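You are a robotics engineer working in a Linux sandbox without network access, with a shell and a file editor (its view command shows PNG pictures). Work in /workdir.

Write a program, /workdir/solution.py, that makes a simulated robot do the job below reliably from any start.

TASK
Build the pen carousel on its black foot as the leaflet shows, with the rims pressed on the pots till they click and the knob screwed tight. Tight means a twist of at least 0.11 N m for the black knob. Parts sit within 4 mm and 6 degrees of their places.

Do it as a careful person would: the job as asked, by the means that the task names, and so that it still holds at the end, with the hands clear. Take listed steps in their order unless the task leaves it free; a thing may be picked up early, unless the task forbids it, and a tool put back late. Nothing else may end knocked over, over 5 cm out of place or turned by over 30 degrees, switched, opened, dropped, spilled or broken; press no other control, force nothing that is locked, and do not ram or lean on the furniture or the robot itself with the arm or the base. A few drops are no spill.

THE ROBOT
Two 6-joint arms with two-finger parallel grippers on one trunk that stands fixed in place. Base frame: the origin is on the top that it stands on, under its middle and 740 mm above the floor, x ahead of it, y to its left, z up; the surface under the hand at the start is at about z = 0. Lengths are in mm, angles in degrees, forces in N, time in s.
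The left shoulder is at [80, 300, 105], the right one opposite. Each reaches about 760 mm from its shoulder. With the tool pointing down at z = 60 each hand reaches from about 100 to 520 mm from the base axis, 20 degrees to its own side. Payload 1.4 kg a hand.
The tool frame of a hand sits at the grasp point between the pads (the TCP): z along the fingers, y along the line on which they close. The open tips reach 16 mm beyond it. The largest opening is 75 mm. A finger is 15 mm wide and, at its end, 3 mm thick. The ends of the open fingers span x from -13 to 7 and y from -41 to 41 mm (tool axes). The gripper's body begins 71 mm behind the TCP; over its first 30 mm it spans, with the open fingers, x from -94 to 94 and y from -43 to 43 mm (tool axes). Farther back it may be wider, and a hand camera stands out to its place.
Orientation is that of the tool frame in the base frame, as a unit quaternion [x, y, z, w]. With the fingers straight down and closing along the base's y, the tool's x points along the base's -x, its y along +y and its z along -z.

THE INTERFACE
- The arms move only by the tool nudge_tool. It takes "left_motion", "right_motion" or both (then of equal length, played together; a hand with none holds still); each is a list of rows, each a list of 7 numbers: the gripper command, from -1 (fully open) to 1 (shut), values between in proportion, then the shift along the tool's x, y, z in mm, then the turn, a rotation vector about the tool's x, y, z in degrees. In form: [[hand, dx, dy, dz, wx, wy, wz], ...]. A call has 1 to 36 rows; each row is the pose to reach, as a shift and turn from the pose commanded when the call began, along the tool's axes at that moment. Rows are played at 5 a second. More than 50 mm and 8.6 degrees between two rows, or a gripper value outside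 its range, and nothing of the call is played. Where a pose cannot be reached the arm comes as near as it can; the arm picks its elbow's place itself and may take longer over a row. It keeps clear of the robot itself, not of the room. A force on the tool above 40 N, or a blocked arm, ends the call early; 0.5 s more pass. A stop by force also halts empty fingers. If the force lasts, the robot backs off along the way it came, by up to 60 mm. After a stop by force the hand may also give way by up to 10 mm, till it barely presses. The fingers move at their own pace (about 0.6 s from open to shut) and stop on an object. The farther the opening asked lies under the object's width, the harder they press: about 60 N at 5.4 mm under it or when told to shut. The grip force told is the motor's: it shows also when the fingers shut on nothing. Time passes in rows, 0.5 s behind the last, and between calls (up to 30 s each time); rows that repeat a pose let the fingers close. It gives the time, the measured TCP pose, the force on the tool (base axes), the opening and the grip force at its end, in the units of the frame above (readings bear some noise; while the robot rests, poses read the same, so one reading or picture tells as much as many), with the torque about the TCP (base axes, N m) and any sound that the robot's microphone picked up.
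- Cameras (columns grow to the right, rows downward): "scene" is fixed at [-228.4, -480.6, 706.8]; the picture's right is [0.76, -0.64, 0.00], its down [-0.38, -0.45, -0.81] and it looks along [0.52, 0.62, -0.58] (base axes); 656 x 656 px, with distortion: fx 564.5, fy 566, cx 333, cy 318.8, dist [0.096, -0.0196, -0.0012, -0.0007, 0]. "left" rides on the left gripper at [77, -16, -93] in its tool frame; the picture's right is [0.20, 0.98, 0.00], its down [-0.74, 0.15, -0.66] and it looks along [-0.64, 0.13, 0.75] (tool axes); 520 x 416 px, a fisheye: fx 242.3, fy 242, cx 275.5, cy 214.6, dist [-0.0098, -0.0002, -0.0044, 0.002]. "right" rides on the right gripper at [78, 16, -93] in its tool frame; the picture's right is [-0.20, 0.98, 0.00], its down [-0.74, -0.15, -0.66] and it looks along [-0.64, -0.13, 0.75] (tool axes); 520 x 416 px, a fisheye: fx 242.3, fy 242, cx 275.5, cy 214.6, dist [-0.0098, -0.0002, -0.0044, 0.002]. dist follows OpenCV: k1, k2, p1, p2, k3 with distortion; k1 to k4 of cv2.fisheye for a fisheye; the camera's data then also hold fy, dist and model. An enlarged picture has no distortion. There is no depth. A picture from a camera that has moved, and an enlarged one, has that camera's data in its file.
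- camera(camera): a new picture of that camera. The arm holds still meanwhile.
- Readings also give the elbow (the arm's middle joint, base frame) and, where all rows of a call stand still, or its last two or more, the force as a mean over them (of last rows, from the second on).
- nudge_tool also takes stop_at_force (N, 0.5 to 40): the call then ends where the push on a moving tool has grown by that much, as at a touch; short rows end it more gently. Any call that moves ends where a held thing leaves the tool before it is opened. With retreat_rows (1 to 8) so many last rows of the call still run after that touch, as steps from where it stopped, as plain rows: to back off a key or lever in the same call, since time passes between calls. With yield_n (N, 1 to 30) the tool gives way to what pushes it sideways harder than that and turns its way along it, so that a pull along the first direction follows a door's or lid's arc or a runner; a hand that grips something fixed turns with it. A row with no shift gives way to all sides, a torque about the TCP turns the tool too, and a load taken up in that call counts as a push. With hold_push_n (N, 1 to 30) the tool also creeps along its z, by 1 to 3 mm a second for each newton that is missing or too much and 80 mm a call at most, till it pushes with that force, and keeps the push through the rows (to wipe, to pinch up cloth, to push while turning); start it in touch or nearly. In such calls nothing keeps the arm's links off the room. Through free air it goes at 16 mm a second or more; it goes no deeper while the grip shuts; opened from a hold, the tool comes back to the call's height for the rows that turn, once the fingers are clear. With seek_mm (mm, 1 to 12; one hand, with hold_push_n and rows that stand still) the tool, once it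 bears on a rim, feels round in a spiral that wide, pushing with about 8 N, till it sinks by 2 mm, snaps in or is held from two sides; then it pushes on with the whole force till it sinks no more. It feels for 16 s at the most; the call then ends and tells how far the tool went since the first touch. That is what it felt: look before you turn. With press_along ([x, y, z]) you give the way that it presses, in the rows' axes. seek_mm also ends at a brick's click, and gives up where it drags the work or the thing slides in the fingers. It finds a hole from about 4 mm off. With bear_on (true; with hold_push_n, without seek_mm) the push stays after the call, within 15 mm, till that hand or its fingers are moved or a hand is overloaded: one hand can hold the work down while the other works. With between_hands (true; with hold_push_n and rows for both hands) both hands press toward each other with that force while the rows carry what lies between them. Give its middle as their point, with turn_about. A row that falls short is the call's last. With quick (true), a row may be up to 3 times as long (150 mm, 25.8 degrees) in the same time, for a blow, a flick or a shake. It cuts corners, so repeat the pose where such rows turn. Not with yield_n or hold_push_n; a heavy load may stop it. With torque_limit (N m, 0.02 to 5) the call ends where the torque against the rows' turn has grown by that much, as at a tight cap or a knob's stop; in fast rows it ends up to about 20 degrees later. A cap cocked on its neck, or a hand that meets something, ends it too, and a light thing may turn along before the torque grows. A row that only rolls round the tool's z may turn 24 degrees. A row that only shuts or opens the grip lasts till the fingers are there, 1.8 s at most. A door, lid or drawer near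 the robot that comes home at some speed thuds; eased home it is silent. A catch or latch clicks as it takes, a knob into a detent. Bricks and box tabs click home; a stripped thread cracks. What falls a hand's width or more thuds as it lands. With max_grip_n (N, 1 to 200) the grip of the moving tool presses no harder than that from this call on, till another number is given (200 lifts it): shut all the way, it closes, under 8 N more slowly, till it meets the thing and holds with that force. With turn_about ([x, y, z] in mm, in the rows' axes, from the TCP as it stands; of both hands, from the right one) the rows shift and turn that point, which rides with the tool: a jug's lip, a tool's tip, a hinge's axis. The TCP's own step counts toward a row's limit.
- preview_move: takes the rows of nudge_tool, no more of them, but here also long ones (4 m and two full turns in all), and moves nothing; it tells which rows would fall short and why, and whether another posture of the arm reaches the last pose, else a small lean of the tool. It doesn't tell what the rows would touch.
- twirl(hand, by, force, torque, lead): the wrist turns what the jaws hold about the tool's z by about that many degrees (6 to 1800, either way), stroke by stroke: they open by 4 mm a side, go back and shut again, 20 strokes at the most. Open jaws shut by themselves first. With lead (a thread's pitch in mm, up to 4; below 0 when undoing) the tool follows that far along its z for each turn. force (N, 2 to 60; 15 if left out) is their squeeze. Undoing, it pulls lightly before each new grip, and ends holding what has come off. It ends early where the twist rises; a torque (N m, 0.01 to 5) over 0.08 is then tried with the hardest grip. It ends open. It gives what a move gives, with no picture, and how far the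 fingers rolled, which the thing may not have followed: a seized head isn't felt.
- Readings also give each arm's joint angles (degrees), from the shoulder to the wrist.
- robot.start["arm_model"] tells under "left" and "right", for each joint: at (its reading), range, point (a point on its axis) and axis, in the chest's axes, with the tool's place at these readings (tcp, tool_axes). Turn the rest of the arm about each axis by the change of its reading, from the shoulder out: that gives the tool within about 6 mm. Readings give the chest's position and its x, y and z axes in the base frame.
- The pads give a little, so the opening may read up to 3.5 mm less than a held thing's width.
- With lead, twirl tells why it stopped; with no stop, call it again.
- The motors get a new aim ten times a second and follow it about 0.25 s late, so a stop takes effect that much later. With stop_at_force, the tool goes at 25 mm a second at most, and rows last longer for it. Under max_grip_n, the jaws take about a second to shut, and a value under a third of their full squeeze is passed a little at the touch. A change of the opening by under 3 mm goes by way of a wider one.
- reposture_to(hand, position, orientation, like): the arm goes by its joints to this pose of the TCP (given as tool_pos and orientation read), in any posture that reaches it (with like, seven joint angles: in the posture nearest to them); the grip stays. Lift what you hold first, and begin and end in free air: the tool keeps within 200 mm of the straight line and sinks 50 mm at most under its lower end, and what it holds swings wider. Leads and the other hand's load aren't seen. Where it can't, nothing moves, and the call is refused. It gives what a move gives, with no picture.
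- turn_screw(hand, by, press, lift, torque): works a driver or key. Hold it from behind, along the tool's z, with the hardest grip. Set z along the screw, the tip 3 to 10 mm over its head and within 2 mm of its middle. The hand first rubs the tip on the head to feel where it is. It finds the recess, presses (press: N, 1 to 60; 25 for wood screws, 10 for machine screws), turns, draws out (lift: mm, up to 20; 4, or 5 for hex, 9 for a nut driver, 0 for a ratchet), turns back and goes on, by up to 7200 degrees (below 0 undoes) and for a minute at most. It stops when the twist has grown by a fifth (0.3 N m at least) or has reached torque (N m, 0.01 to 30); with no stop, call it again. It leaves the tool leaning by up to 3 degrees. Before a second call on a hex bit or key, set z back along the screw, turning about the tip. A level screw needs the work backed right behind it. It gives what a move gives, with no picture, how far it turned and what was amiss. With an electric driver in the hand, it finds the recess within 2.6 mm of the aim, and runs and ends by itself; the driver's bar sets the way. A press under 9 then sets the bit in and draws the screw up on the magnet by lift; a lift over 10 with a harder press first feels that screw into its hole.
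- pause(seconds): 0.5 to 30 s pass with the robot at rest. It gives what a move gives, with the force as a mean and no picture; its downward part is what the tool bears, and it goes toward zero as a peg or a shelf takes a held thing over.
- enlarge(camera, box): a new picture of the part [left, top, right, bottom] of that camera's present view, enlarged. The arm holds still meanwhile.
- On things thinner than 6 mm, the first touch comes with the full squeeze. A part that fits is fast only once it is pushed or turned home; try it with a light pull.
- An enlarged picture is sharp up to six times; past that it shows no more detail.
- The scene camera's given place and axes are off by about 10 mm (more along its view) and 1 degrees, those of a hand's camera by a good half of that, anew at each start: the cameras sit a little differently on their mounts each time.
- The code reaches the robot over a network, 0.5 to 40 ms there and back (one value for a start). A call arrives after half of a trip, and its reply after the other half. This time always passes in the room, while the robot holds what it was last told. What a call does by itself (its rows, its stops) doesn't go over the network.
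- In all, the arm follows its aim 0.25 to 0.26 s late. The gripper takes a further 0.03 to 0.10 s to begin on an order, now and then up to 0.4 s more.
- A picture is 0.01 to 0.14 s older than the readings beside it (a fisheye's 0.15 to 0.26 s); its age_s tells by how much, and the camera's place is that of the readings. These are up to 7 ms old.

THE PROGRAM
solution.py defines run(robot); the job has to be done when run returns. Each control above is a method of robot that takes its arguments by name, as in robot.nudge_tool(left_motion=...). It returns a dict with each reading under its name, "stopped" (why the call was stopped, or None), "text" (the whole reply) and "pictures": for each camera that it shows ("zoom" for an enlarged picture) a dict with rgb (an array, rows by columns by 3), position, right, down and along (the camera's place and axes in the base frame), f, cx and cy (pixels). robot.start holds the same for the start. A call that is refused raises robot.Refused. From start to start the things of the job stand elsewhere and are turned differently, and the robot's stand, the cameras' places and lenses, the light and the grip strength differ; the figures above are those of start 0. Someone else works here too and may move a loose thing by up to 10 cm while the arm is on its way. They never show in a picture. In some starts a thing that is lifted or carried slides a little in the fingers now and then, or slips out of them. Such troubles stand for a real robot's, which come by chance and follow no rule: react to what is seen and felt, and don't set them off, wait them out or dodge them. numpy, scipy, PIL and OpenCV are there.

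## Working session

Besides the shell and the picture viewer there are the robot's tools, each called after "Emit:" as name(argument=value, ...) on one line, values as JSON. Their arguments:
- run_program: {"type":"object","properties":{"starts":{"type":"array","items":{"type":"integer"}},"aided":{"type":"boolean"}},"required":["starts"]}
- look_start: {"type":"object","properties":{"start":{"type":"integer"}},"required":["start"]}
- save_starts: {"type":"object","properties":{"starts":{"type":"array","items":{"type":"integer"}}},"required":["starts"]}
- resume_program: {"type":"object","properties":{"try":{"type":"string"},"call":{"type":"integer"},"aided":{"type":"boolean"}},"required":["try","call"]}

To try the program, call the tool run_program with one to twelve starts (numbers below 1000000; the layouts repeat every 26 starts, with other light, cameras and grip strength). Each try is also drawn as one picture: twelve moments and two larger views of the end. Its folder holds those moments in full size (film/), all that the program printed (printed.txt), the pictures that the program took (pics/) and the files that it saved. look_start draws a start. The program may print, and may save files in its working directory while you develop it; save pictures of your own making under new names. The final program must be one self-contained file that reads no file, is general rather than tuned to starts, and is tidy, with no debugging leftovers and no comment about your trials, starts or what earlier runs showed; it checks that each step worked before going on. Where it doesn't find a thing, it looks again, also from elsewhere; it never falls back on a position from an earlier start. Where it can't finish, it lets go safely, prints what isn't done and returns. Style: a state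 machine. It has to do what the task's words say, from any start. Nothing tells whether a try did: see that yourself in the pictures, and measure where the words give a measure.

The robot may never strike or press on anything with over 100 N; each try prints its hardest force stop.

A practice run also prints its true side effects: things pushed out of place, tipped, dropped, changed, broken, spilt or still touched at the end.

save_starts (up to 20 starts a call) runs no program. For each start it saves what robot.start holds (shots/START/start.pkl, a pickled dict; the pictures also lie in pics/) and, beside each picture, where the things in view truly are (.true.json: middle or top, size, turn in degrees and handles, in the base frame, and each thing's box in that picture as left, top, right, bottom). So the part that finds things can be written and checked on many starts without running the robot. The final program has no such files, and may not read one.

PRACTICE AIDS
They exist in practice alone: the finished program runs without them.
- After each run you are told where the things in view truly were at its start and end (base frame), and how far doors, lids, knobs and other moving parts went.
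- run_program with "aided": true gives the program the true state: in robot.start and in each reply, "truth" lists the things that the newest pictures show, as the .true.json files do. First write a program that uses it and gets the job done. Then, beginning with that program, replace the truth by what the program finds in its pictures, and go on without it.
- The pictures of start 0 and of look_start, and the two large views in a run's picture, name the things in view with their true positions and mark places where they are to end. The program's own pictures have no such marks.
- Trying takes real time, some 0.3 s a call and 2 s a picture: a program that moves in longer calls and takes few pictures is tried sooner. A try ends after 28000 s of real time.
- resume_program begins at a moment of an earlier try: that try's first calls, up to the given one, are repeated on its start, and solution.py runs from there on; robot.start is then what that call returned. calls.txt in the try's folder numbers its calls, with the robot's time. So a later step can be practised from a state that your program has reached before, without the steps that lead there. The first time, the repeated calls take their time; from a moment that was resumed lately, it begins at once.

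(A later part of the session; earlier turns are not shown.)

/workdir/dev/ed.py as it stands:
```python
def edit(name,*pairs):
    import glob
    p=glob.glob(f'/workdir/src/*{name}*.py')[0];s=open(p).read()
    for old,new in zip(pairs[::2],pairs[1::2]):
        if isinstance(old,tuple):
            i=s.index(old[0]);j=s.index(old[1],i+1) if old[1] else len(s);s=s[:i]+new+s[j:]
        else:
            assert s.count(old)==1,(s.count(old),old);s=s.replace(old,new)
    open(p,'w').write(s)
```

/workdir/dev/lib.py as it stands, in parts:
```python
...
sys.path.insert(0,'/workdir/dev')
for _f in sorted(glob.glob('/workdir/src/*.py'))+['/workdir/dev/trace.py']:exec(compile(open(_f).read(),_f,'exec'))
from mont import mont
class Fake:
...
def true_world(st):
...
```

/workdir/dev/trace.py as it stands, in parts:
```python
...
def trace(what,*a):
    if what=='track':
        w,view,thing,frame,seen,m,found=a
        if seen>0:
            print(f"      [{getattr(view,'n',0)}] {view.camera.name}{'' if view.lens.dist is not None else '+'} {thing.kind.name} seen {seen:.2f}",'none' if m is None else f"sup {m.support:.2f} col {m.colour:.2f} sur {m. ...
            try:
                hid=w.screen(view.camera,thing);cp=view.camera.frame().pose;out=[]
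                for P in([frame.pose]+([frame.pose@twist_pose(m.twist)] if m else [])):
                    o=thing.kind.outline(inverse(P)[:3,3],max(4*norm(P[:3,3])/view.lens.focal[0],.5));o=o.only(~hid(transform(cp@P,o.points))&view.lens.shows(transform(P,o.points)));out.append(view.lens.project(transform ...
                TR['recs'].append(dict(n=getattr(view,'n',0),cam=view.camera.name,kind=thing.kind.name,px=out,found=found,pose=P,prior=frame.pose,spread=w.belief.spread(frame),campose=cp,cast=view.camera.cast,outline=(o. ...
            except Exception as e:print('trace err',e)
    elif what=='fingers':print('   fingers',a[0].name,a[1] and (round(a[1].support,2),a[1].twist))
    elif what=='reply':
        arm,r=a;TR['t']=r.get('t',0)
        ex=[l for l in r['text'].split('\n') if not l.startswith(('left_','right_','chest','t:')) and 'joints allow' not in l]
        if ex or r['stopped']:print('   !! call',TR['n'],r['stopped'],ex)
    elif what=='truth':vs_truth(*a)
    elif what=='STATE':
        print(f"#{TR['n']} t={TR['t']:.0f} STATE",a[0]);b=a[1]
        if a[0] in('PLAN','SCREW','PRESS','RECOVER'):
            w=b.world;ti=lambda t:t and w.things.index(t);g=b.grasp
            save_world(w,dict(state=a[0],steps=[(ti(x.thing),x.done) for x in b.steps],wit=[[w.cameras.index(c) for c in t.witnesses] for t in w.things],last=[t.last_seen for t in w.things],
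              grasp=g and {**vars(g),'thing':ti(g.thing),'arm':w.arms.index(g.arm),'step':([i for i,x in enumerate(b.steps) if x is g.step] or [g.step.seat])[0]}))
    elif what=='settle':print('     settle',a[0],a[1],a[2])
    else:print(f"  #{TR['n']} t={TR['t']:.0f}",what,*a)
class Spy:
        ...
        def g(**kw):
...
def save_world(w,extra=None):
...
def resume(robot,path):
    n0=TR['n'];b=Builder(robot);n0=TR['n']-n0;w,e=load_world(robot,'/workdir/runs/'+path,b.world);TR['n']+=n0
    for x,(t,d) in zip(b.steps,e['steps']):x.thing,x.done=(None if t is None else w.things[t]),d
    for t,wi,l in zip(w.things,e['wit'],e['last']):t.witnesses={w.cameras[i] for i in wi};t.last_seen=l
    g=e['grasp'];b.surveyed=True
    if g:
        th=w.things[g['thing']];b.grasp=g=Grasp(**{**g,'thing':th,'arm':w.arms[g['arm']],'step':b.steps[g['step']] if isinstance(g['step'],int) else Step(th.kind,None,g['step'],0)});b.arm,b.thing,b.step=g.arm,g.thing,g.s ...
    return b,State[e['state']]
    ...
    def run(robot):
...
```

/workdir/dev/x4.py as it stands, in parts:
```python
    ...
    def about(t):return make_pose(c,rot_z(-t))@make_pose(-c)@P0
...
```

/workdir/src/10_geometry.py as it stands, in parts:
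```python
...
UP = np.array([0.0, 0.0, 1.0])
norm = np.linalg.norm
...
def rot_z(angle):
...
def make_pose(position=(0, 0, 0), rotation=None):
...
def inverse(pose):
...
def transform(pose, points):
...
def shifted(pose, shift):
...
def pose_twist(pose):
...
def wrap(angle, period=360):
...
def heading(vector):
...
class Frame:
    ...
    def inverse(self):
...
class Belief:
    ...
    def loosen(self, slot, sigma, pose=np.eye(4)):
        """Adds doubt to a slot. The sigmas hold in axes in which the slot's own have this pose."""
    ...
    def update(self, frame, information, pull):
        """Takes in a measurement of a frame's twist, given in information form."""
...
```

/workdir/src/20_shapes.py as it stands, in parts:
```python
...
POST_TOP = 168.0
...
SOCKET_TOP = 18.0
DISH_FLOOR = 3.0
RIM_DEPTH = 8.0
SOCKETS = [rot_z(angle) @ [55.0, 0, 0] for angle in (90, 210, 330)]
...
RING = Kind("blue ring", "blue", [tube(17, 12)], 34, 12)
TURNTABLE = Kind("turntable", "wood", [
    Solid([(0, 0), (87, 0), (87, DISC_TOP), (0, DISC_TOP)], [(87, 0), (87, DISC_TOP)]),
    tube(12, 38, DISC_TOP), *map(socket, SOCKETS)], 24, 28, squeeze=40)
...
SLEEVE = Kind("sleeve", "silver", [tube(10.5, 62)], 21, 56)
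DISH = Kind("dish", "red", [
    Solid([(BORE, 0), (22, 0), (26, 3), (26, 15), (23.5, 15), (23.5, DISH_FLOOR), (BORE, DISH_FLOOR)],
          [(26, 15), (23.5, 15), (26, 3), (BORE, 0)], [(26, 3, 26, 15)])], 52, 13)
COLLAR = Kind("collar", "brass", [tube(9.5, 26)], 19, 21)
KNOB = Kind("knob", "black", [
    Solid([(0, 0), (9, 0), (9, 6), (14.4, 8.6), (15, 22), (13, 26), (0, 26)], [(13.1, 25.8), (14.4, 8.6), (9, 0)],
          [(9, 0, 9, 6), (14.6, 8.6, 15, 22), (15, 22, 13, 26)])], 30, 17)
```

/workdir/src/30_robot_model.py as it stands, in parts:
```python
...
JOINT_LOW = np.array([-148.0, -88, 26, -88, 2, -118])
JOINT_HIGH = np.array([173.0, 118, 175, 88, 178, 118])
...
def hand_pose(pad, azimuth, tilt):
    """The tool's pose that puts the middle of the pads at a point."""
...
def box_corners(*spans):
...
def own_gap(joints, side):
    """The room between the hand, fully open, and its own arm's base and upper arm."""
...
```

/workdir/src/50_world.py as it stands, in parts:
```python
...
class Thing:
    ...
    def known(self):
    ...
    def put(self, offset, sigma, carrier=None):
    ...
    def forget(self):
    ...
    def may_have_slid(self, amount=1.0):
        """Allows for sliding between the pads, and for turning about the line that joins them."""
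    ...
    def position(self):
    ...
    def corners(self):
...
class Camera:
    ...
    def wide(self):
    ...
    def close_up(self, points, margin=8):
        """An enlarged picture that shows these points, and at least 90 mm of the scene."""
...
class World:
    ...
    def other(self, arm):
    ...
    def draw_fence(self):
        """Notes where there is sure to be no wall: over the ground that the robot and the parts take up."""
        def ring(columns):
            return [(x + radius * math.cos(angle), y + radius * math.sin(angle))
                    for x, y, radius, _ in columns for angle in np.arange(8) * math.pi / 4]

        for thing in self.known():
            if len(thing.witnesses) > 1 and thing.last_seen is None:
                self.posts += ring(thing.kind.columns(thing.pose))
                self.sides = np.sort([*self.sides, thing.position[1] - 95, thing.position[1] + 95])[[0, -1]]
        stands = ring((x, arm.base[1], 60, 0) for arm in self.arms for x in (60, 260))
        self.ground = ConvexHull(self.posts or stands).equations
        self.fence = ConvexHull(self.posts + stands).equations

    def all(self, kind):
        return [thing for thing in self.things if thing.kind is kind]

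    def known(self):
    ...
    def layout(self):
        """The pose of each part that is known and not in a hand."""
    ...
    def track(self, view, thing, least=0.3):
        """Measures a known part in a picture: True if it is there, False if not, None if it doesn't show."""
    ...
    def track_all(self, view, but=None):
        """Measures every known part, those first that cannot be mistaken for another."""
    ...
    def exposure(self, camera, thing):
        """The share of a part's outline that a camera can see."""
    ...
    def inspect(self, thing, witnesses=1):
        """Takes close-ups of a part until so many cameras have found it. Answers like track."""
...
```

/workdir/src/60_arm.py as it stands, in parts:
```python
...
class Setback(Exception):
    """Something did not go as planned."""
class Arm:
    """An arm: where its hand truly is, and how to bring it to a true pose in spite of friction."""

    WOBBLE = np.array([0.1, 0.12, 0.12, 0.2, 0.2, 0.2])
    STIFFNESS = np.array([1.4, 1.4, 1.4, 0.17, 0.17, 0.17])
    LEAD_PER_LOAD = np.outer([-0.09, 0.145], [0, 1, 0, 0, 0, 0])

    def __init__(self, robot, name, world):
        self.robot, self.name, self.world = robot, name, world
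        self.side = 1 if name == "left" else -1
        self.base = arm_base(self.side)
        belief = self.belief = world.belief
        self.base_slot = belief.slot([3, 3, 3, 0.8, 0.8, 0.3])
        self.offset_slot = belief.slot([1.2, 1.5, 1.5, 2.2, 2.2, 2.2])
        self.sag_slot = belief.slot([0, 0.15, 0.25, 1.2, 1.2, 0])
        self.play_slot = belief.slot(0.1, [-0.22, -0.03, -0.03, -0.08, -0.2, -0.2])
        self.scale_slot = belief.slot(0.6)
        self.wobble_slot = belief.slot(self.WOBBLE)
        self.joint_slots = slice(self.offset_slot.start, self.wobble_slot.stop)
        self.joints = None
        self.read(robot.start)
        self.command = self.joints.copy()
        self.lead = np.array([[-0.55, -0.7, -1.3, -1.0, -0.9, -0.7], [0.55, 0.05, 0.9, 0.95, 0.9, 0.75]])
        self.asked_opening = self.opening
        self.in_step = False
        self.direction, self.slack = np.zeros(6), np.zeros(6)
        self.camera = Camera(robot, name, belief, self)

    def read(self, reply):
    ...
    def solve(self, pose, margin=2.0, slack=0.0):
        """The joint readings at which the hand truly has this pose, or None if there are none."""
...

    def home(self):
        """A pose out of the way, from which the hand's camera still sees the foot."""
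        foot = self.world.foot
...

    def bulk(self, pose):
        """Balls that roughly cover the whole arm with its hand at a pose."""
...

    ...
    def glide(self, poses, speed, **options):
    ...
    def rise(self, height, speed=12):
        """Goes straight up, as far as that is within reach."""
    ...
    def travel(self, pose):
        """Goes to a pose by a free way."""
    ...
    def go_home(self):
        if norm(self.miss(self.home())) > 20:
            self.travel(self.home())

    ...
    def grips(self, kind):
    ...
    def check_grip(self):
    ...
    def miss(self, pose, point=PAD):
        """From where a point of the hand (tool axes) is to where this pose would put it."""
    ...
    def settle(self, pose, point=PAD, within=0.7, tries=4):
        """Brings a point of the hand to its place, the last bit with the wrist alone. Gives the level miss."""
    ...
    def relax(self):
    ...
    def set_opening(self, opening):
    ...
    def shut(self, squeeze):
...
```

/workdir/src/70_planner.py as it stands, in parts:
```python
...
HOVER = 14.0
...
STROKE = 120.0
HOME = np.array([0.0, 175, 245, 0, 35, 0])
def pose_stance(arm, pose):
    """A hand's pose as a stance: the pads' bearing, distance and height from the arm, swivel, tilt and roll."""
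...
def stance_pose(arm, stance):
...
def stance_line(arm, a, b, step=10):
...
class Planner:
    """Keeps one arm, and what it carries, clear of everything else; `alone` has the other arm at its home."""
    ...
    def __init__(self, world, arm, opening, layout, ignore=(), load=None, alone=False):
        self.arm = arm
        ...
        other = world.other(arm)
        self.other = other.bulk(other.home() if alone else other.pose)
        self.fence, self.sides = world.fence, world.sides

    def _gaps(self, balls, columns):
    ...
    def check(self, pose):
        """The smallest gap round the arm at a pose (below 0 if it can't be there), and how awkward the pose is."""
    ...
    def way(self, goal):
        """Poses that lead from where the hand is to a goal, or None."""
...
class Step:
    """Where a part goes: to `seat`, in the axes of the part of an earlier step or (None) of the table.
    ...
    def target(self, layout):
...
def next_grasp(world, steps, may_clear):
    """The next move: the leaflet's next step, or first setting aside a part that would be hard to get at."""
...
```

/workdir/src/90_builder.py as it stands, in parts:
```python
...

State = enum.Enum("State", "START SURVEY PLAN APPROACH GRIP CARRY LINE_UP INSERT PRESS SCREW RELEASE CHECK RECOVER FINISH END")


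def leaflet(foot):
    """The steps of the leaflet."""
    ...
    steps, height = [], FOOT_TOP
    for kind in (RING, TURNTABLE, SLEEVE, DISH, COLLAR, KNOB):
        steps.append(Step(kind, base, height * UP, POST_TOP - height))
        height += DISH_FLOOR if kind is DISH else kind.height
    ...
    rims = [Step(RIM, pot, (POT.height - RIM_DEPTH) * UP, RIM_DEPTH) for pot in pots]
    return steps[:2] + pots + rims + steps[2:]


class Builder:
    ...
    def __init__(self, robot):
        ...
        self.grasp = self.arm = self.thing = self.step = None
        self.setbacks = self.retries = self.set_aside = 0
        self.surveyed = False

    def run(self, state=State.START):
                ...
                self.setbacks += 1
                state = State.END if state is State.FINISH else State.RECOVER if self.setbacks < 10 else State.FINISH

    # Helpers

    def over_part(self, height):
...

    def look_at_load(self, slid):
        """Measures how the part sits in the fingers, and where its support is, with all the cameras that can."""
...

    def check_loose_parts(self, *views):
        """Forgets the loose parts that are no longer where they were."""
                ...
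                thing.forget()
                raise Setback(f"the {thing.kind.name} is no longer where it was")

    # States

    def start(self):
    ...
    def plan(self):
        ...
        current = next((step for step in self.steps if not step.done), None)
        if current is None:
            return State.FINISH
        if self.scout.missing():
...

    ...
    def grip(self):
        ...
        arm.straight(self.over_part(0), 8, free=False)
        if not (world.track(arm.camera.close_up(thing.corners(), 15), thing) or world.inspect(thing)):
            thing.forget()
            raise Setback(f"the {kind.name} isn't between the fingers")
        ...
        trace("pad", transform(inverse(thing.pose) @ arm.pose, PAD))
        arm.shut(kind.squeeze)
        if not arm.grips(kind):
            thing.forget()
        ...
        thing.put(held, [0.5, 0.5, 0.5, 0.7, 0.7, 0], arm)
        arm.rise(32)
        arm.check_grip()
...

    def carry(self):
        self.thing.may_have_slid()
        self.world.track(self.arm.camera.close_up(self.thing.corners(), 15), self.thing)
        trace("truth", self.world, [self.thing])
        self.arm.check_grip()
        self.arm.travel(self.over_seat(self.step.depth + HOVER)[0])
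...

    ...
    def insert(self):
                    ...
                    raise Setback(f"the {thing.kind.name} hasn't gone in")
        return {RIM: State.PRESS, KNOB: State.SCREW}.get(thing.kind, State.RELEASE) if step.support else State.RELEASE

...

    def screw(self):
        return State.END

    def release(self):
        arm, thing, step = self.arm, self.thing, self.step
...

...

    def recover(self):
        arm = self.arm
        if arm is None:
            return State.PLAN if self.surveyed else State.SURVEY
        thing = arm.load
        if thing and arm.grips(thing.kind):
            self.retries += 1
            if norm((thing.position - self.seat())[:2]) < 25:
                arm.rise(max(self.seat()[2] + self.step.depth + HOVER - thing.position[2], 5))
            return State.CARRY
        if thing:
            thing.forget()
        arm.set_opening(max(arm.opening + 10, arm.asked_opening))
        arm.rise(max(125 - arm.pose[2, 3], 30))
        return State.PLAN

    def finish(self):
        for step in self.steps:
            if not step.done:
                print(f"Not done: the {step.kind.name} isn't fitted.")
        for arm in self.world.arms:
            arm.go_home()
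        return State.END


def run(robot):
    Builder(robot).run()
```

```bash
cd /workdir && for r in 015 016; do echo "== $r"; sed -n '/^    Builder(robot).run()/,/^import pickle,time/p' runs/${r}_start0/solution.py; done; tail -40 runs/016_start0/trace.txt | grep -v seen | sed 's/  */ /g; s/\[ /[/g' | cut -c1-200; cat runs/017_start0/printed.txt | tail -5; ls runs/017_start0
```

```text
== 015
    Builder(robot).run()

def xscrew(self):
    arm,w,thing=self.arm,self.world,self.thing
    def look(tag):
        thing.may_have_slid(0.3);w.track_all(arm.camera.wide())
        off=thing.position-self.seat();trace(tag,'off',off,'lean',round(lean(thing.pose),1),'F',arm.force,'T',arm.torque,'w',arm.opening);trace('truth',w,[thing,w.foot]);return off[2]
    h=look('start')
    pose,bottom=self.over_seat(h);j=arm.joints
    arm.push(j,-2*UP,bottom);h=look('pushed');arm.relax()
    for stroke in range(6):
        for a in (0,-45):
            poses=[self.over_seat(h-2.5,t)[0] for t in np.linspace(a,a-45,10)]
            ok=arm.glide(poses,25,free=False)
            trace('turned',stroke,a-45,ok,pose_twist(inverse(arm.pose)@poses[-1]));h=look('after')
        if stroke==0:save_world(w)
        P=thing.pose;arm.set_opening(42);thing.put(inverse(w.foot.pose)@P,[1,1,1,2,2,0],w.foot)
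        arm.glide([hand_pose(self.seat()+(h+17)*UP,self.grasp.place_azimuth+t,self.grasp.tilt) for t in np.linspace(-90,0,19)],38)
        w.track_all(arm.camera.wide());trace('free',thing.position-self.seat(),lean(thing.pose));trace('truth',w,[thing])
        arm.settle(hand_pose(thing.position+17*UP,self.grasp.place_azimuth,self.grasp.tilt),within=1.2,tries=2)
        arm.shut(10)
        if not arm.grips(KNOB):return State.END
        thing.put(inverse(arm.pose)@thing.pose,[.5,.5,.5,.7,.7,0],arm);h=look('gripped')
    trace('STATE','SCREW',self)
    return State.END
Builder.screw=xscrew
def run(robot):
    b,s=resume(robot,'014_start0/ck357.pkl');b.run(s)

import pickle,time,os,sys
== 016
    Builder(robot).run()

def xscrew(self):
    arm,w,thing=self.arm,self.world,self.thing
    def look(tag):
        thing.may_have_slid(0.3);w.track(arm.camera.close_up(thing.corners(),15),thing)
        off=thing.position-self.seat();trace(tag,'off',off,'lean',round(lean(thing.pose),1),'F',arm.force,'T',arm.torque,'w',arm.opening);trace('truth',w,[thing,w.foot]);return off[2]
    h=look('start')
    for stroke in range(30):
        a0=0 if stroke==0 else 15
        if h>1.4:
            poses=[self.over_seat(h-1,t)[0] for t in np.linspace(a0,-105,25)]
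            ok=arm.glide(poses,38,free=False,torque_limit=0.08)
            trace('turned',stroke,ok,pose_twist(inverse(arm.pose)@poses[-1]),arm.torque)
        else:
            for a in np.arange(a0,-105,-8):
                poses=[self.over_seat(h-0.5,t)[0] for t in np.linspace(a,a-8,3)[1:]]
                ok=arm.glide(poses,20,free=False);res=pose_twist(inverse(arm.pose)@poses[-1])
                trace('step',stroke,a-8,ok,res,arm.torque);
                if res[5]>1 or abs(arm.torque[2])>.12:
                    look('resist')
                if res[5]>1.5:return State.END
            look('end')
        P=thing.pose;arm.set_opening(42);thing.put(inverse(w.foot.pose)@P,[1,1,1,2,2,0],w.foot)
        arm.glide([hand_pose(self.seat()+(h+17)*UP,self.grasp.place_azimuth+t,self.grasp.tilt) for t in np.linspace(-105,15,25)],38)
        w.track_all(arm.camera.wide(),thing)
        arm.settle(hand_pose(thing.position+17*UP,self.grasp.place_azimuth+15,self.grasp.tilt),within=1.2,tries=2)
        arm.shut(5)
        if not arm.grips(KNOB):return State.END
        thing.put(inverse(arm.pose)@thing.pose,[.5,.5,.5,.7,.7,0],arm);h=look('gripped')
        if h<1.4:trace('STATE','SCREW',self)
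    return State.END
Builder.screw=xscrew
def run(robot):
    b,s=resume(robot,'015_start0/ck448.pkl');b.run(s)

import pickle,time,os,sys
 settle 0 [-0.02 -0.04 -0.12] 0.2
 #652 t=1098 settled [-0.02 -0.04 -0.12]
 #654 t=1100 gripped off [-0.56 -0.29 1.92] lean 0.2 F [0. 1.9 0.3] T [0.01 0.02 0.05] w 29.3
 truth knob 300 220 172 tilt 0 yaw 167 z 160 185 err 12.5 2.7 0.6 lean 0.2 
 truth foot 300 220 84 tilt 0 yaw -90 z 0 168 err 13.0 3.1 0.6 lean 0.1 
 !! call 655 stopped in row 3 (left hand): the torque grew by the amount asked; the commanded pose is now the measured one ['stopped in row 3 (left hand): the torque grew by the amount asked; the comm
 #656 t=1102 turned 28 False [-6. 4.01 4.13 57.93 1.32 101.45] [0.03 0.05 0. ]
 settle 0 [1.13 0.63 -0.55] 0.1
 settle 1 [-0.07 0.68 -0.93] 0.4
 #661 t=1114 settled [-0.07 0.68 -0.93]
 #663 t=1117 gripped off [-0.14 -0.19 2.03] lean 0.1 F [-0.8 -0.8 0.9] T [0.02 0.02 -0.02] w 29.3
 truth knob 300 220 172 tilt 0 yaw 167 z 160 185 err 12.9 2.8 0.7 lean 0.1 
 truth foot 300 220 84 tilt 0 yaw -90 z 0 168 err 13.0 3.1 0.6 lean 0.1 
 !! call 664 stopped in row 3 (left hand): the torque grew by the amount asked; the commanded pose is now the measured one ['stopped in row 3 (left hand): the torque grew by the amount asked; the comm
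 #665 t=1119 turned 29 False [-5.7 3.9 4.03 59.18 0.98 101.94] [0.04 0.04 -0.01]
 settle 0 [0.95 1.28 0.04] 0.1
 settle 1 [0.41 0.33 -0.31] 0.5
 #670 t=1130 settled [0.41 0.33 -0.31]
 #672 t=1132 gripped off [-0.24 0.41 1.78] lean 0.1 F [0.1 -0.2 -0.2] T [0.03 -0.01 0.03] w 29.1
 truth knob 300 220 172 tilt 0 yaw 167 z 160 185 err 12.8 3.4 0.4 lean 0.1 
 truth foot 300 220 84 tilt 0 yaw -90 z 0 168 err 13.0 3.1 0.6 lean 0.1 
real 590 cpu 16 calls 672 t 1132.5
step 66 res [ 0.86 -0.32 -3.07] strain [-0.07 -0.06  0.08  0.04 -0.67 -3.  ] T [0.13 0.06 0.45] F [-0.1 -1.8  0.5] w 28.7 knob 156.0 foot -97.0 
step 68 res [ 0.84 -0.4  -2.99] strain [-0.03  0.07 -0.   -0.04 -0.68 -2.95] T [ 0.17 -0.04  0.43] F [-0.5 -2.2 -0.7] w 28.7 knob 154.0 foot -99.0 
real 259 cpu 2 calls 557 t 999.5

calls.txt
film
film.png
log.pkl
pics
printed.txt
solution.py
trace.txt
```

```bash
cd /workdir && stat -c '%n %y' runs/014_start*/ck33.pkl runs/014_start*/ck*.pkl runs/014_start*/solution.py runs/014_start*/log.pkl runs/005_start*/printed.txt runs/005_start*/solution.py 2>/dev/null | sort -k3 | cut -c1-70; tail -3 runs/014_start1/trace.txt; df -h /workdir | tail -1; du -sh runs
```

```text
runs/005_start6/solution.py 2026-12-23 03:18:37.893594283 +0000
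runs/005_start6/printed.txt 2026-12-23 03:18:38.252240569 +0000
runs/005_start32/solution.py 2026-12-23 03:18:38.266611809 +0000
runs/005_start32/printed.txt 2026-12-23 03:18:38.620905843 +0000
runs/014_start0/solution.py 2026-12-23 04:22:26.688561298 +0000
runs/014_start1/solution.py 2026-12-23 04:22:27.325305214 +0000
runs/014_start1/ck9.pkl 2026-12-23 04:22:58.658136125 +0000
runs/014_start1/log.pkl 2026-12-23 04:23:00.762549021 +0000
runs/014_start0/ck33.pkl 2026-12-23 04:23:48.066933045 +0000
runs/014_start0/ck33.pkl 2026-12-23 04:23:48.066933045 +0000
runs/014_start0/ck55.pkl 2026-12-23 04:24:31.147912818 +0000
runs/014_start0/ck86.pkl 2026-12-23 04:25:33.926742511 +0000
runs/014_start0/ck114.pkl 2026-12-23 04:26:24.529527945 +0000
runs/014_start0/ck147.pkl 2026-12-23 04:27:26.418813172 +0000
runs/014_start0/ck175.pkl 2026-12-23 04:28:27.449932155 +0000
runs/014_start0/ck199.pkl 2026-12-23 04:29:20.720534467 +0000
runs/014_start0/ck206.pkl 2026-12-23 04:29:34.752149813 +0000
runs/014_start0/ck226.pkl 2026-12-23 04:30:11.906643478 +0000
runs/014_start0/ck233.pkl 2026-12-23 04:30:25.559475183 +0000
runs/014_start0/ck260.pkl 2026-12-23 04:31:06.055887058 +0000
runs/014_start0/ck266.pkl 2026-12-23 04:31:15.618693008 +0000
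runs/014_start0/ck298.pkl 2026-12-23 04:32:05.379517960 +0000
runs/014_start0/ck327.pkl 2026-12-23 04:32:55.683837430 +0000
runs/014_start0/ck357.pkl 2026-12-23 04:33:44.466874123 +0000
runs/014_start0/ck383.pkl 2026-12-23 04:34:27.596401071 +0000
runs/014_start0/log.pkl 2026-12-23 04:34:27.666577994 +0000
                              ~~~~~~~~~~~~~~~~~^^^^^^^
TypeError: 'NoneType' object is not subscriptable
real 33 cpu 16 calls 9 t 24.0
/dev/vda        252G  2.1G   80G   3% /
691M	runs
```

```bash
cd /workdir && cat > /tmp/e.py <<'EOF'
import sys;sys.path.insert(0,'dev')
from ed import edit
edit('shapes','DISH_FLOOR = 3.0\n','DISH_FLOOR = 4.0\nKNOB_SEAT = 159.5\n')
edit('60_arm',('    def home(self):','    def bulk('),'''    def choose_home(self):
        """Chooses a pose out of the way and off the walls, from which the hand's camera still sees the foot."""
        foot, (low, high) = self.world.foot, self.world.sides
        best = heading(foot.position - self.base) + 35 * self.side if foot.known else 0
        for bearing in np.linspace(best, 0, 10):
            self.home = stance_pose(self, np.r_[bearing, HOME[1:]])
            _, y, _, radius = self.bulk(self.home).T
            if (y - radius).min() > low + 15 and (y + radius).max() < high - 15:
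                break

''','''        if norm(self.miss(self.home())) > 20:
            self.travel(self.home())''','''        if norm(self.miss(self.home)) > 20:
            self.travel(self.home)''',
'        self.joints = None\n','        self.joints = self.home = None\n')
edit('world','''        self.fence = ConvexHull(self.posts + stands).equations
''','''        self.fence = ConvexHull(self.posts + stands).equations
        for arm in self.arms:
            arm.choose_home()
''')
edit('planner','other.home() if alone','other.home if alone')
edit('builder',('State = enum.Enum','def leaflet'),'''State = enum.Enum("State", "START SURVEY PLAN APPROACH GRIP CARRY LINE_UP INSERT PRESS TURN REGRIP TIGHTEN "
                           "RELEASE CHECK RECOVER FINISH END")


''',
'''    for kind in (RING, TURNTABLE, SLEEVE, DISH, COLLAR, KNOB):
''','''    for kind in (RING, TURNTABLE, SLEEVE, DISH, COLLAR):
''','''    return steps[:2] + pots + rims + steps[2:]
''','''    return steps[:2] + pots + rims + steps[2:] + [Step(KNOB, base, KNOB_SEAT * UP, POST_TOP - KNOB_SEAT)]
''',
'''        self.setbacks = self.retries = self.set_aside = 0
        self.surveyed = False
''','''        self.setbacks = self.retries = self.set_aside = self.strokes = 0
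        self.surveyed = self.snug = False
        self.origin = None
''',
('    def look_at_load(','    def check_loose_parts'),'''    def off_seat(self):
        return self.thing.position - self.seat()

    def look_closely(self, slid=0.0):
        """Measures the part in a close-up of the hand's camera, allowing for more sliding if it isn't found."""
        view = self.arm.camera.close_up(self.thing.corners(), 15)
        for amount in (slid, 2.5) if slid else (0,):
            if amount:
                self.thing.may_have_slid(amount)
            if self.world.track(view, self.thing):
                return True
        return False

    def take_hold(self, squeeze):
        arm, thing, kind = self.arm, self.thing, self.thing.kind
        arm.shut(squeeze)
        if not arm.grips(kind):
            thing.forget()
            raise Setback(f"the fingers have missed the {kind.name}")
        held = inverse(arm.pose) @ thing.pose
        held[1, 3] -= transform(held, kind.grip_height * UP)[1]
        thing.put(held, [0.5, 0.5, 0.5, 0.7, 0.7, 0], arm)

    def look_at_load(self, slid):
        """Measures how the part sits in the fingers, and where its support is, with all the cameras that can."""
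        world, thing, support = self.world, self.thing, self.step.support
        self.arm.check_grip()
        found = [self.look_closely(slid)]
        results = [world.track_all(self.arm.camera.wide(), but=thing)]
        for camera in (world.scene, world.other(self.arm).camera) if support or not any(found) else ():
            if world.exposure(camera, thing) > 0.3:
                results.append(world.track_all(camera.close_up(np.vstack([thing.corners(), (support or thing).corners()]))))
                found.append(results[-1][thing])
        trace("truth", world, [thing, support or thing])
        if not any(found):
            raise Setback(f"the {thing.kind.name} isn't seen in the fingers")
        if support:
            self.check_foot(results)

    def check_foot(self, results):
        """Finds the foot again if none of these pictures has shown any part of the carousel in its place."""
        world = self.world
        built = [thing for thing in world.things if thing.built_in]
        if any(result[thing] for result in results for thing in built) or any(world.inspect(thing) for thing in built):
            return
        world.foot.loosen([35, 35, 0, 0, 0, 15 * world.turntable.built_in])
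        view = world.scene.close_up(world.foot.position + box_corners((-160, 160), (-160, 160), (0, POST_TOP)))
        if any(world.track(view, thing) for thing in (world.turntable, world.foot) if thing.built_in):
            world.track_all(view)
        raise Setback("the foot is no longer where it was")

''',
'''                raise Setback(f"the {thing.kind.name} is no longer where it was")

    # States''','''                raise Setback(f"the {thing.kind.name} is no longer where it was")
        self.check_foot(results)

    # States''',
'''        if not (world.track(arm.camera.close_up(thing.corners(), 15), thing) or world.inspect(thing)):
''','''        if not (self.look_closely() or world.inspect(thing)):
''',
('        arm.shut(kind.squeeze)\n','        arm.rise(32)'),'''        self.origin = thing.position * [1, 1, 0]
        self.take_hold(kind.squeeze)
''',
'''        self.thing.may_have_slid()
        self.world.track(self.arm.camera.close_up(self.thing.corners(), 15), self.thing)
''','''        self.look_closely(slid=1)
''',
'''                thing.may_have_slid()
                self.world.track_all(arm.camera.wide())
                off = thing.position - self.seat() - height * UP
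''','''                self.look_closely(slid=1)
                self.world.track_all(arm.camera.wide(), but=thing)
                off = self.off_seat() - height * UP
''','KNOB: State.SCREW','KNOB: State.TURN',
('    def screw(self):','    def release('),'''    def turn(self):
        """One stroke of running the knob down, with a light grip that cannot drag the foot about."""
        height = self.off_seat()[2] - (1.0 if self.strokes else 2.0)
        poses = [self.over_seat(height, turn)[0] for turn in np.linspace(0, -STROKE, 25)]
        self.strokes += 1
        ran_free = self.arm.glide(poses, 38, free=False, torque_limit=0.08)
        self.snug = (not ran_free and height < 1.5) or self.strokes > 20
        trace("turned", self.strokes, ran_free, self.off_seat(), self.arm.torque)
        return State.REGRIP

    def regrip(self):
        world, arm, knob = self.world, self.arm, self.thing
        azimuth, tilt = self.grasp.place_azimuth, self.grasp.tilt
        knob.put(make_pose(self.step.seat + self.off_seat()[2] * UP), [0.4, 0.4, 1, 1, 1, 0], world.foot)
        arm.set_opening(KNOB.width + 12)
        if self.strokes > 32:
            raise Setback("the knob doesn't come tight")
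        pad, turned = knob.position + KNOB.grip_height * UP, wrap(heading(arm.pose[:3, 0]) - azimuth)
        arm.glide([hand_pose(pad, azimuth + turn, tilt) for turn in np.linspace(turned, 0, 25)], 38)
        world.track_all(arm.camera.wide(), but=knob)
        arm.settle(hand_pose(knob.position + KNOB.grip_height * UP, azimuth, tilt), within=1.2, tries=2)
        self.take_hold(40 if self.snug else 6)
        self.look_closely(slid=0.3)
        trace("truth", world, [knob, world.foot])
        return State.TIGHTEN if self.snug else State.TURN

    def tighten(self):
        """Turns on in small steps, reading the twist from how far the soft wrist stays behind."""
        arm, start, axis = self.arm, self.arm.pose, self.thing.position
        self.strokes += 1
        twists = []
        for turn in np.arange(2.5, STROKE, 2.5):
            pose = make_pose(axis, rot_z(-turn)) @ shifted(start, -axis)
            arm.glide([pose], 20, free=False)
            twists.append(-pose_twist(pose @ inverse(arm.pose))[5] * arm.TWIST_PER_DEGREE)
            trace("step", turn, round(twists[-1], 2), arm.torque, arm.force)
            if np.sum(np.greater(twists, 2.2 * TIGHT)) >= 3 or np.sum(np.greater(twists, 1.2 * TIGHT)) >= 12:
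                arm.relax()
                self.look_closely(slid=0.3)
                if self.off_seat()[2] > 2.5:
                    raise Setback("the knob is stuck over its seat")
                return State.RELEASE
        self.snug = twists[-1] > TIGHT / 2 or self.strokes > 20
        return State.REGRIP

''',
('    def recover(self):','def run(robot)'),'''    def recover(self):
        """Tries again with what is in the fingers; after two tries it is put back, to be gripped anew."""
        arm, thing = self.arm, self.thing
        if arm is None:
            return State.PLAN if self.surveyed else State.SURVEY
        over_seat = thing.known and norm(self.off_seat()[:2]) < 25
        if over_seat and thing.kind is KNOB and self.strokes and not thing.built_in and not self.gives_up():
            return State.REGRIP
        if thing.held and arm.grips(thing.kind) and self.retries < 5 and not self.strokes:
            self.retries += 1
            if over_seat:
                arm.rise(max(self.step.depth + HOVER - self.off_seat()[2], 5))
            if self.retries > 2 or self.gives_up():
                self.step, self.grasp.place_azimuth = Step(thing.kind, None, self.origin, 0), self.grasp.pick_azimuth
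            return State.CARRY
        if thing.held:
            thing.forget()
        self.arm, self.strokes = None, 0
        arm.set_opening(max(arm.opening + 10, arm.asked_opening))
        arm.rise(max(125 - arm.pose[2, 3], 30))
        return State.PLAN

    def finish(self):
        for arm in self.world.arms:
            try:
                arm.go_home()
            except Setback:
                arm.rise(60)
        for step in self.steps:
            if not step.done:
                print(f"Not done: the {step.kind.name} isn't fitted.")
            elif self.world.inspect(step.thing) is False:
                print(f"Not sure: the {step.kind.name} isn't seen in its place any more.")
        trace("truth", self.world)
        return State.END


''',
'''                state = State.END if state is State.FINISH else State.RECOVER if self.setbacks < 10 else State.FINISH

    # Helpers
''','''                state = State.END if state is State.FINISH else State.RECOVER if self.setbacks < 16 else State.FINISH

    # Helpers

    def gives_up(self):
        return self.setbacks >= 10
''','''        if current is None:
''','''        if current is None or self.gives_up():
''',
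'''State = enum.Enum("State", "START''','''TIGHT = 0.11
State = enum.Enum("State", "START''')
edit('60_arm','''    LEAD_PER_LOAD =''','''    TWIST_PER_DEGREE = 0.12
    LEAD_PER_LOAD =''')
edit('trace',"if a[0] in('PLAN','SCREW','PRESS','RECOVER')","if a[0] in('PLAN','TIGHTEN','PRESS','RECOVER')") if 0 else 0
s=open('dev/trace.py').read().replace("'PLAN','SCREW','PRESS'","'PLAN','TIGHTEN','PRESS'").replace("save_world(w,dict(state=a[0],","save_world(w,dict(state=a[0],b={k:v for k,v in vars(b).items() if isinstance(v,(int,float,bool,np.ndarray,np.bool_))},").replace("g=e['grasp'];b.surveyed=True","g=e['grasp'];b.surveyed=True;vars(b).update(e.get('b',{}))");open('dev/trace.py','w').write(s)
EOF
python3 /tmp/e.py && cat > dev/plan0.py <<'EOF'
"""offline: start glide, homes, survey stances, and the whole plan on true layouts"""
exec(open('/workdir/dev/lib.py').read())
trace=lambda *a:0
def goto(w,a,pose,load=None,op=75):
    legs=Planner(w,a,op,w.layout(),load=load).way(pose)
    j=a.solve(pose,-20);a.joints=j;return legs is not None
for st in map(int,sys.argv[1:]):
    w=true_world(st);t0=time.time();out=[]
    f=Fake(st)
    for a in w.arms:
        keep=a.joints;a.read(f.start);start=pose_stance(a,a.pose)
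        raised=start+[0,-30,max(0,160-start[2]),0,10,0];S=[start,raised,np.r_[raised[:2],HOME[2:]],HOME]
        P=Planner(w,a,75,w.layout());g=[P.check(p)[0] for x,y in zip(S,S[1:]) for p in stance_line(a,x,y)]
        a.joints=keep;mid=np.mean([t.position for t in w.known()],0);looks=[]
        for turn,d,h,sw,ti in((8,175,245,0,35),(-12,200,215,20,22)):
            looks.append([int(P.check(stance_pose(a,[heading(mid-a.base)+turn*a.side,d+fa,h,sw*a.side,ti,0]))[0]) for fa in(0,40,80,120)])
        out.append(f"{a.name} glide {min(x for x in g if x>-90):.0f} home {pose_stance(a,a.home)[0]:.0f}/{P.check(a.home)[0]:.0f} {looks}")
    print(st,w.foot.position[:2],w.sides,*out);out=[]
    steps=leaflet(w.foot);w.foot.built_in=True;n=0
    for a in w.arms:a.joints=a.solve(a.home)
    while not all(s.done for s in steps):
        t1=time.time()
        try:g=next_grasp(w,steps,n<8)
        except Setback as e:out.append('!!'+str(e));break
        a,t,s=g.arm,g.thing,g.step;o=w.other(a);ok=goto(w,o,o.home) if norm(o.miss(o.home))>20 else True
        pick=hand_pose(t.position+t.kind.grip_height*UP,g.pick_azimuth,g.tilt)
        ok1=goto(w,a,shifted(pick,32*UP),op=min(75,t.kind.opening));a.joints=a.solve(pick);t.put(inverse(a.pose)@t.pose,0,a);a.joints=a.solve(shifted(pick,32*UP))
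        seat=s.target(w.layout());place=hand_pose(seat+(t.kind.grip_height+s.depth+HOVER)*UP,g.place_azimuth,g.tilt)
        ok2=goto(w,a,place,t,t.kind.width);R=t.pose[:3,:3]
        if s.support:t.put(make_pose(s.seat,s.support.pose[:3,:3].T@R),0,s.support)
        else:t.put(make_pose(seat,R),0);n+=1
        s.thing,s.done,t.built_in=t,True,s.support is not None
        out.append(f"{'' if s.support else 'ASIDE-'}{t.kind.name[-4:]}:{a.name[0]}{g.tilt}/{g.pick_cost:.1f}/{g.cost:.1f}{'' if ok and ok1 and ok2 else '!!way%d%d%d'%(ok,ok1,ok2)}"+(f"({time.time()-t1:.0f}s)" if time.time()-t1>8 else ''))
    print('   ',*out,f'{time.time()-t0:.0f}s',flush=True)
EOF
export OMP_NUM_THREADS=1; (python3 dev/plan0.py 0 1 2 3 4 5 6 > /tmp/a.txt 2>&1 &) ; timeout 570 python3 dev/plan0.py 7 8 9 10 11 12; cat /tmp/a.txt
```

```text
7 [300. 120.] [-425.  425.] left glide 51 home -2/51 [[-25, -6, 14, 36], [-8, 23, 57, 73]] right glide 51 home 20/15 [[-50, -25, 0, 28], [-16, 19, 56, 66]]
    ring:l35/3.2/5.2 able:l25/0.0/1.5 pot:l15/0.0/0.5 pot:l30/0.0/0.2 pot:r40/0.0/0.5 rim:l10/0.7/0.9 rim:l10/0.0/0.2 rim:r15/0.0/0.4 eeve:l45/0.7/4.7 dish:r30/0.5/1.9 llar:l40/0.5/1.4 knob:l35/0.0/0.7 37s
8 [300. 120.] [-425.  425.] left glide 51 home -2/51 [[-20, -2, 17, 38], [-6, 25, 57, 63]] right glide 51 home 20/15 [[-49, -25, 0, 28], [-16, 19, 56, 67]]
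    ASIDE-dish:l30/0.0/0.7 ring:r40/3.8/6.0 able:l35/0.0/1.5 pot:r30/0.0/0.3 pot:l40/0.0/0.9 pot:r40/0.1/0.8 rim:l10/0.2/0.4 rim:l10/0.0/0.3 rim:l20/0.0/0.3 eeve:r40/0.0/4.0 dish:l25/0.0/1.2 llar:l20/0.1/0.9 knob:l35/0.3/1.0 40s
9 [300. 120.] [-425.  425.] left glide 51 home -2/51 [[-27, -7, 13, 36], [-9, 23, 57, 77]] right glide 51 home 20/15 [[-51, -26, 0, 28], [-16, 19, 55, 64]]
    ring:l30/0.6/2.7 ASIDE-pot:l30/0.0/0.2 able:l30/0.2/2.0 pot:r35/0.0/0.4 pot:l20/0.0/0.4 pot:l25/0.0/0.2 rim:r20/0.1/0.6 rim:l20/0.0/0.4 rim:l10/0.0/0.2 eeve:l30/0.1/3.7 dish:r30/0.1/1.5 llar:l40/0.5/1.4 knob:l35/0.0/0.8 37s
10 [509. 297.] [-425.  541.] left glide 46 home 35/51 [[51, 63, 71, 77], [70, 76, 80, 80]] right glide 42 home 18/19 [[-44, -21, 3, 30], [-15, 20, 56, 75]]
    ASIDE-dish:l30/0.1/1.8 ring:l35/0.0/2.1 able:l35/0.0/1.5 pot:l25/0.0/1.5 pot:l40/0.0/1.0 pot:l30/0.0/0.3 rim:l25/0.3/1.0 rim:l20/0.0/0.9 rim:l15/0.4/0.7 eeve:l53/1.1/5.7 dish:l25/0.1/1.4 !!no hand can bring the collar to its place 33s
11 [300. 220.] [-425.  513.] left glide 51 home 17/51 [[51, 63, 71, 77], [70, 58, 61, 80]] right glide 51 home 17/23 [[-59, -33, -4, 25], [-18, 17, 46, 51]]
    ASIDE-dish:l30/0.0/0.3 ring:l35/0.5/2.5(15s) able:l35/0.0/1.4(15s) pot:l20/0.0/0.3(22s) pot:l30/0.0/0.3(23s) pot:l35/0.0/0.5(25s) rim:l10/0.0/0.2(24s) rim:l10/0.0/0.3(21s) rim:l30/0.1/1.2(23s) eeve:l40/0.2/4.0(25s) dish:l30/0.1/1.3(22s) llar:r50/4.5/6.1(21s) !!no hand can bring the knob to its place 257s
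12 [509. 297.] [-425.  609.] left glide 31 home 35/51 [[51, 63, 71, 77], [70, 76, 80, 80]] right glide 51 home 18/19 [[-49, -25, 1, 28], [-16, 19, 56, 68]]
    ring:l35/0.1/2.2 able:l40/0.0/1.6 pot:l40/0.0/0.9 ASIDE-dish:l30/2.4/2.6 pot:l25/0.0/1.3 pot:l40/0.1/0.6 rim:l25/0.0/1.4 rim:l25/0.0/0.7 rim:l15/0.0/0.3 eeve:l30/0.0/3.7 dish:l25/0.0/1.3 llar:l30/0.0/0.8 knob:l45/2.3/3.6 34s
0 [300. 220.] [-425.  518.] left glide 51 home 17/51 [[51, 63, 71, 77], [70, 57, 60, 80]] right glide 51 home 17/23 [[-58, -31, -3, 26], [-18, 18, 51, 54]]
    ring:l35/0.1/2.1(18s) able:l35/0.1/1.5(16s) pot:l20/0.0/0.4(19s) pot:l30/0.0/0.2(22s) pot:r30/0.0/0.4(22s) rim:l10/0.0/0.2(22s) rim:l10/0.0/0.3(23s) rim:l30/0.1/1.3(26s) eeve:l40/0.1/3.8(26s) dish:l15/0.1/1.4(23s) llar:l40/0.8/1.6(24s) !!no hand can bring the knob to its place 263s
1 [300. 120.] [-425.  425.] left glide 51 home -2/51 [[-22, -3, 16, 37], [-7, 24, 57, 67]] right glide 51 home 20/15 [[-41, -18, 5, 31], [-13, 20, 56, 80]]
    ring:l35/0.0/2.0 able:l35/0.2/1.9 pot:r30/0.0/0.3 pot:l20/0.1/0.5 pot:l35/0.0/0.3 rim:r15/0.0/0.4 rim:l30/0.0/1.0 rim:r35/0.3/2.8 eeve:l30/0.2/3.8 dish:l35/0.4/1.8 llar:l20/0.0/0.8 knob:l35/0.0/0.8 35s
2 [300. 120.] [-425.  425.] left glide 51 home -2/51 [[-33, -12, 10, 34], [-11, 22, 56, 80]] right glide 51 home 20/15 [[-49, -25, 0, 28], [-16, 19, 56, 67]]
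    ASIDE-pot:r30/0.0/0.2 ASIDE-dish:l30/0.2/0.7 ring:r40/3.2/5.5 able:l35/0.0/1.5 pot:l20/0.0/0.4 pot:l35/0.0/0.3 pot:r35/0.2/0.5 rim:l10/0.0/0.2 rim:l30/1.0/1.8 rim:l15/0.1/0.6 eeve:r35/0.0/3.8 dish:l25/0.0/1.2 llar:r35/0.4/1.3 knob:l35/0.4/1.1 46s
```

```bash
cd /workdir && pkill -f plan0.py; cat > /tmp/k.py <<'EOF'
exec(open('/workdir/dev/lib.py').read())
for st in(0,1,10):
    w=true_world(st);a=w.arms[0];P=Planner(w,a,46,{w.foot:w.foot.pose},alone=True);pos=w.foot.position+(159.5+17)*UP;b=15*round(heading(pos-a.base)/15)
    for tilt in(15,20,25,30,35,40,45):
        print(st,tilt,[(int(min(P.check(hand_pose(pos+h*UP,b+180+s,tilt))[0] for h in(0,8.5,28)))) for s in range(-90,91,15)])
EOF
python3 /tmp/k.py
```

```text
0 15 [-99, -99, -99, 18, 18, 18, 18, 18, 18, -99, -99, -99, -99]
0 20 [-99, -99, -99, 18, 18, 18, 18, 18, 18, 18, -99, -99, -99]
0 25 [-99, -99, 18, 18, 18, 18, 18, 18, 18, 18, -99, -99, -99]
0 30 [-99, -99, 18, 18, 18, 18, 18, 18, 18, 18, -99, -99, -99]
0 35 [-99, -99, 18, 18, 18, 18, 18, 18, 18, 18, -99, -99, -99]
0 40 [-99, -99, 18, 18, 18, 18, 18, 18, 18, 18, -99, -99, -99]
0 45 [-99, -99, 18, 18, 18, 18, 18, 18, 18, 18, -99, -99, -99]
1 15 [-99, -99, -99, 18, 18, 18, 18, 18, 18, -99, -99, -99, -99]
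1 20 [-99, -99, 18, 18, 18, 18, 18, 18, 18, 18, -99, -99, -99]
1 25 [-99, -99, 18, 18, 18, 18, 18, 18, 18, 18, -99, -99, -99]
1 30 [-99, -99, 18, 18, 18, 18, 18, 18, 18, 18, -99, -99, -99]
1 35 [-99, -99, 18, 18, 18, 18, 18, 18, 18, 18, -99, -99, -99]
1 40 [-99, -99, 18, 18, 18, 18, 18, 18, 18, 18, -99, -99, -99]
1 45 [-99, -99, 18, 18, 18, 18, 10, 11, 18, 18, -99, -99, -99]
10 15 [-99, -99, -99, -99, -99, -99, -99, -99, -99, -99, -99, -99, -99]
10 20 [-99, -99, -99, -99, -99, -99, -99, -99, -99, -99, -99, -99, -99]
10 25 [-99, -99, -99, -99, -99, 18, 18, 18, -99, -99, -99, -99, -99]
10 30 [-99, -99, -99, 18, 18, 18, 18, 18, 18, -99, -99, -99, -99]
10 35 [-99, -99, -99, 18, 18, 18, 18, 18, 18, 18, -99, -99, -99]
10 40 [-99, -99, -99, 18, 18, 18, 18, 18, 18, 18, -99, -99, -99]
10 45 [-99, -99, 18, 18, 18, 18, 18, 18, 18, 18, 18, -99, -99]
```

```bash
cd /workdir && cat > dev/why.py <<'EOF'
exec(open('/workdir/dev/lib.py').read())
def why(P,pose):
    a=P.arm;j=a.solve(pose)
    if j is None:
        j=a.solve(pose,-360)
        if j is None:return 'far'
        i=np.argmin(np.minimum(j-JOINT_LOW,JOINT_HIGH-j));return f'j{i}'
    hand,links=np.c_[transform(pose,P.hand[:,:3]),P.hand[:,3]],a.links(j);g=P._gaps(hand,P.columns);g[P.body]-=2
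    _,y,_,r=np.vstack([hand,links]).T
    D=dict(h=g.min(),l=P._gaps(links[4:],P.columns).min()-5,f=(hand[P.body,2]-hand[P.body,3]).min(),w=(np.minimum(y-P.sides[0],P.sides[1]-y)-r).min(),o=own_gap(j,a.side)-10)
    k=min(D,key=D.get);return f'{k}{D[k]:.0f}'
if __name__=='__main__':
  for x in sys.argv[1:]:
    st,n=x.split(':');w=true_world(int(st));t=[t for t in w.things if t.kind.name.endswith(n)][0];print(x,t.position,[(o.kind.name,*o.position[:2].astype(int).tolist()) for o in w.things if o is not t and norm(o.position-t.position)<200])
    for a in w.arms:
        P=Planner(w,a,t.kind.opening,w.layout(),(t,),alone=True);b=15*round(heading(t.position-a.base)/15)
        for tilt in(-10,0,10,20,30,40,50,60):
            r=[why(P,hand_pose(t.position+t.kind.grip_height*UP,b+180+s,tilt)) for s in range(-135,136,15)]
            if set(r)!={'far'}:print(a.name[0],tilt,*[f'{x:>4}' for x in r])
EOF
python3 dev/why.py 0:knob 11:knob 10:collar
```

```text
0:knob [184. 291.   0.] [('foot', 300, 220), ('turntable', 310, 420), ('dish', 123, 133)]
l -10 o-22  o-7  o-0   o4   l6 l-17 l-37 l-26 o-30 o-21  o-5  o15  o29  o17   o7   o1  o-4 o-14 o-35
l 0 o-26 o-12  o-3   o0   o5   l0 o-10 o-31 o-43 o-32 o-11  o12  o19   o9   o2  o-1  o-7 o-19   j5
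l 10   j5 o-15  o-5  o-1  o-0   o6 o-10 o-38 o-62 o-44 o-17   o9  o10   o2  o-1  o-2  o-9   j5   j5
l 20   j5   j5  o-6  o-2  o-3   o1  o-5 o-36 o-62 o-47 o-17   o3   o1  o-2  o-2  o-3   j5   j5   j5
l 30   j5   j5   j5  o-2  o-2  o-4  o-7 o-34 o-64 o-49 o-19  o-7  o-6  o-3  o-2   j5   j5   j5   j5
l 40   j5   j5   j5   j5  o-2  o-5 o-11 o-28 o-54 o-44 o-25 o-11  o-8  o-2   j5   j5   j5   j5   j5
l 50   j5   j5   j5   j5   j5   j5 o-11 o-26 o-51   j1 w-35 o-15 o-10   j5   j5   j5   j5   j5   j5
l 60   j5   j5   j5   j5   j5   j5   j5   j5   j5   j5   j5   j5   j5   j5   j5   j5   j5   j5   j5
r 40  far  far  far  far  far  far  far   h2  h12   h9   l7   l5   l5  far  far  far  far  far  far
r 50  far  far  far  far  far  far l-19   f2   f2 h-15  h-0   f2   f2   j2  far  far  far  far  far
r 60  far  far  far  far  far  far l-39 f-23 f-23 f-23 f-23 f-23 f-23 f-23  far  far  far  far  far
11:knob [256. -25.   0.] [('pot', 345, 93), ('pot', 218, 97), ('rim', 117, 77), ('rim', 345, 0), ('rim', 438, 1)]
l -10   j5  h50  h56  h53  l46  l36  l29  l30  h37  h34  h30  h28  h28  h31  h21   h5   h7   h7   j5
l 0   j5  h50  h47  h35  h33  h39  h31  h24  h25  h32  h33  h33  h34  h39  h27  h19  h24  h22   j5
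l 10   j5   j5  h34  h14   h9  h17  h15   h5   h5  h13  h35  h36  h39  h45  h35  h32  h39   j5   j5
l 20   j5   j5  h27  h-3 h-15  h-3   h6 h-15 h-15  h-1  h29  h39  h43  h49  h48  h48  h43   j5   j5
l 30   j5   j5   j5  h-7 h-22 h-10   h9 h-22 h-22  h-2  h31  h36  h41  h49  f50  f50  h46   j5   j5
l 40   j5   j5   j5  h-7 h-22 h-12  h12 h-21 h-22  h-1  h12  h17  f26  f26  f26  f26   j5   j5   j5
l 50   j5   j5   j5  h-7 h-22 h-13   f2 h-19 h-22   h0 h-12  h-3   f2   f2   f2   f2   j5   j5   j5
l 60  far   j3   j5   j5 f-23 f-23 f-23 f-23 f-23 f-23 f-23 f-23 f-23 f-23 f-23   j5   j5   j5  far
r -10   j5  h34  h30  h28  h28  h31  h21   h5   h7   h7  h-3 h-16 h-11 h-14  h-9  h14  h36  h50   j5
r 0   j5  h24  h28  h33  h34  h39  h27  h19  h24  h22   h4   h0   h8   h3   h0  h15  h36   j5   j5
r 10   j5   h5  h10  h30  h39  h45  h35  h32  h39  h25  h14  h14  h27  h17  h13  h21  h37   j5   j5
r 20   j5   j5  h-3  h27  h43  h49  h48  h48  h43  h34  h29  h32  h37  h35  h29  h32  h41   j5   j5
r 30   j5   j5  h-2  h31  h41  h49  f50  f50  h46  h41  h37  h36  h36  h35  h35  h38   j5   j5   j5
r 40   j5   j5   j5  h12  h18  f26  f26  f26  f26  f26  f26  f26  f26  f26  f26  f26   j5   j5   j5
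r 50   j5   j5   j5 h-12   h0   f2   f2   f2   f2   f2   f2   f2   f2   f2   f2   j5   j5   j5   j5
r 60   j5   j5   j5   j5 f-23 f-23 f-23 f-23 f-23 f-23 f-23 f-23 f-23 f-23 f-23   j5   j5   j5   j5
10:collar [737. 363.   0.] [('turntable', 631, 446), ('sleeve', 683, 326)]
l 50  far  far  far  far  far  far  far  far  far  h-8  h-4  far  far  far  far  far  far  far  far
l 60  far  far  far  far  far  far  far h-22 h-22 f-19 f-19 f-19  far  far  far  far  far  far  far
```

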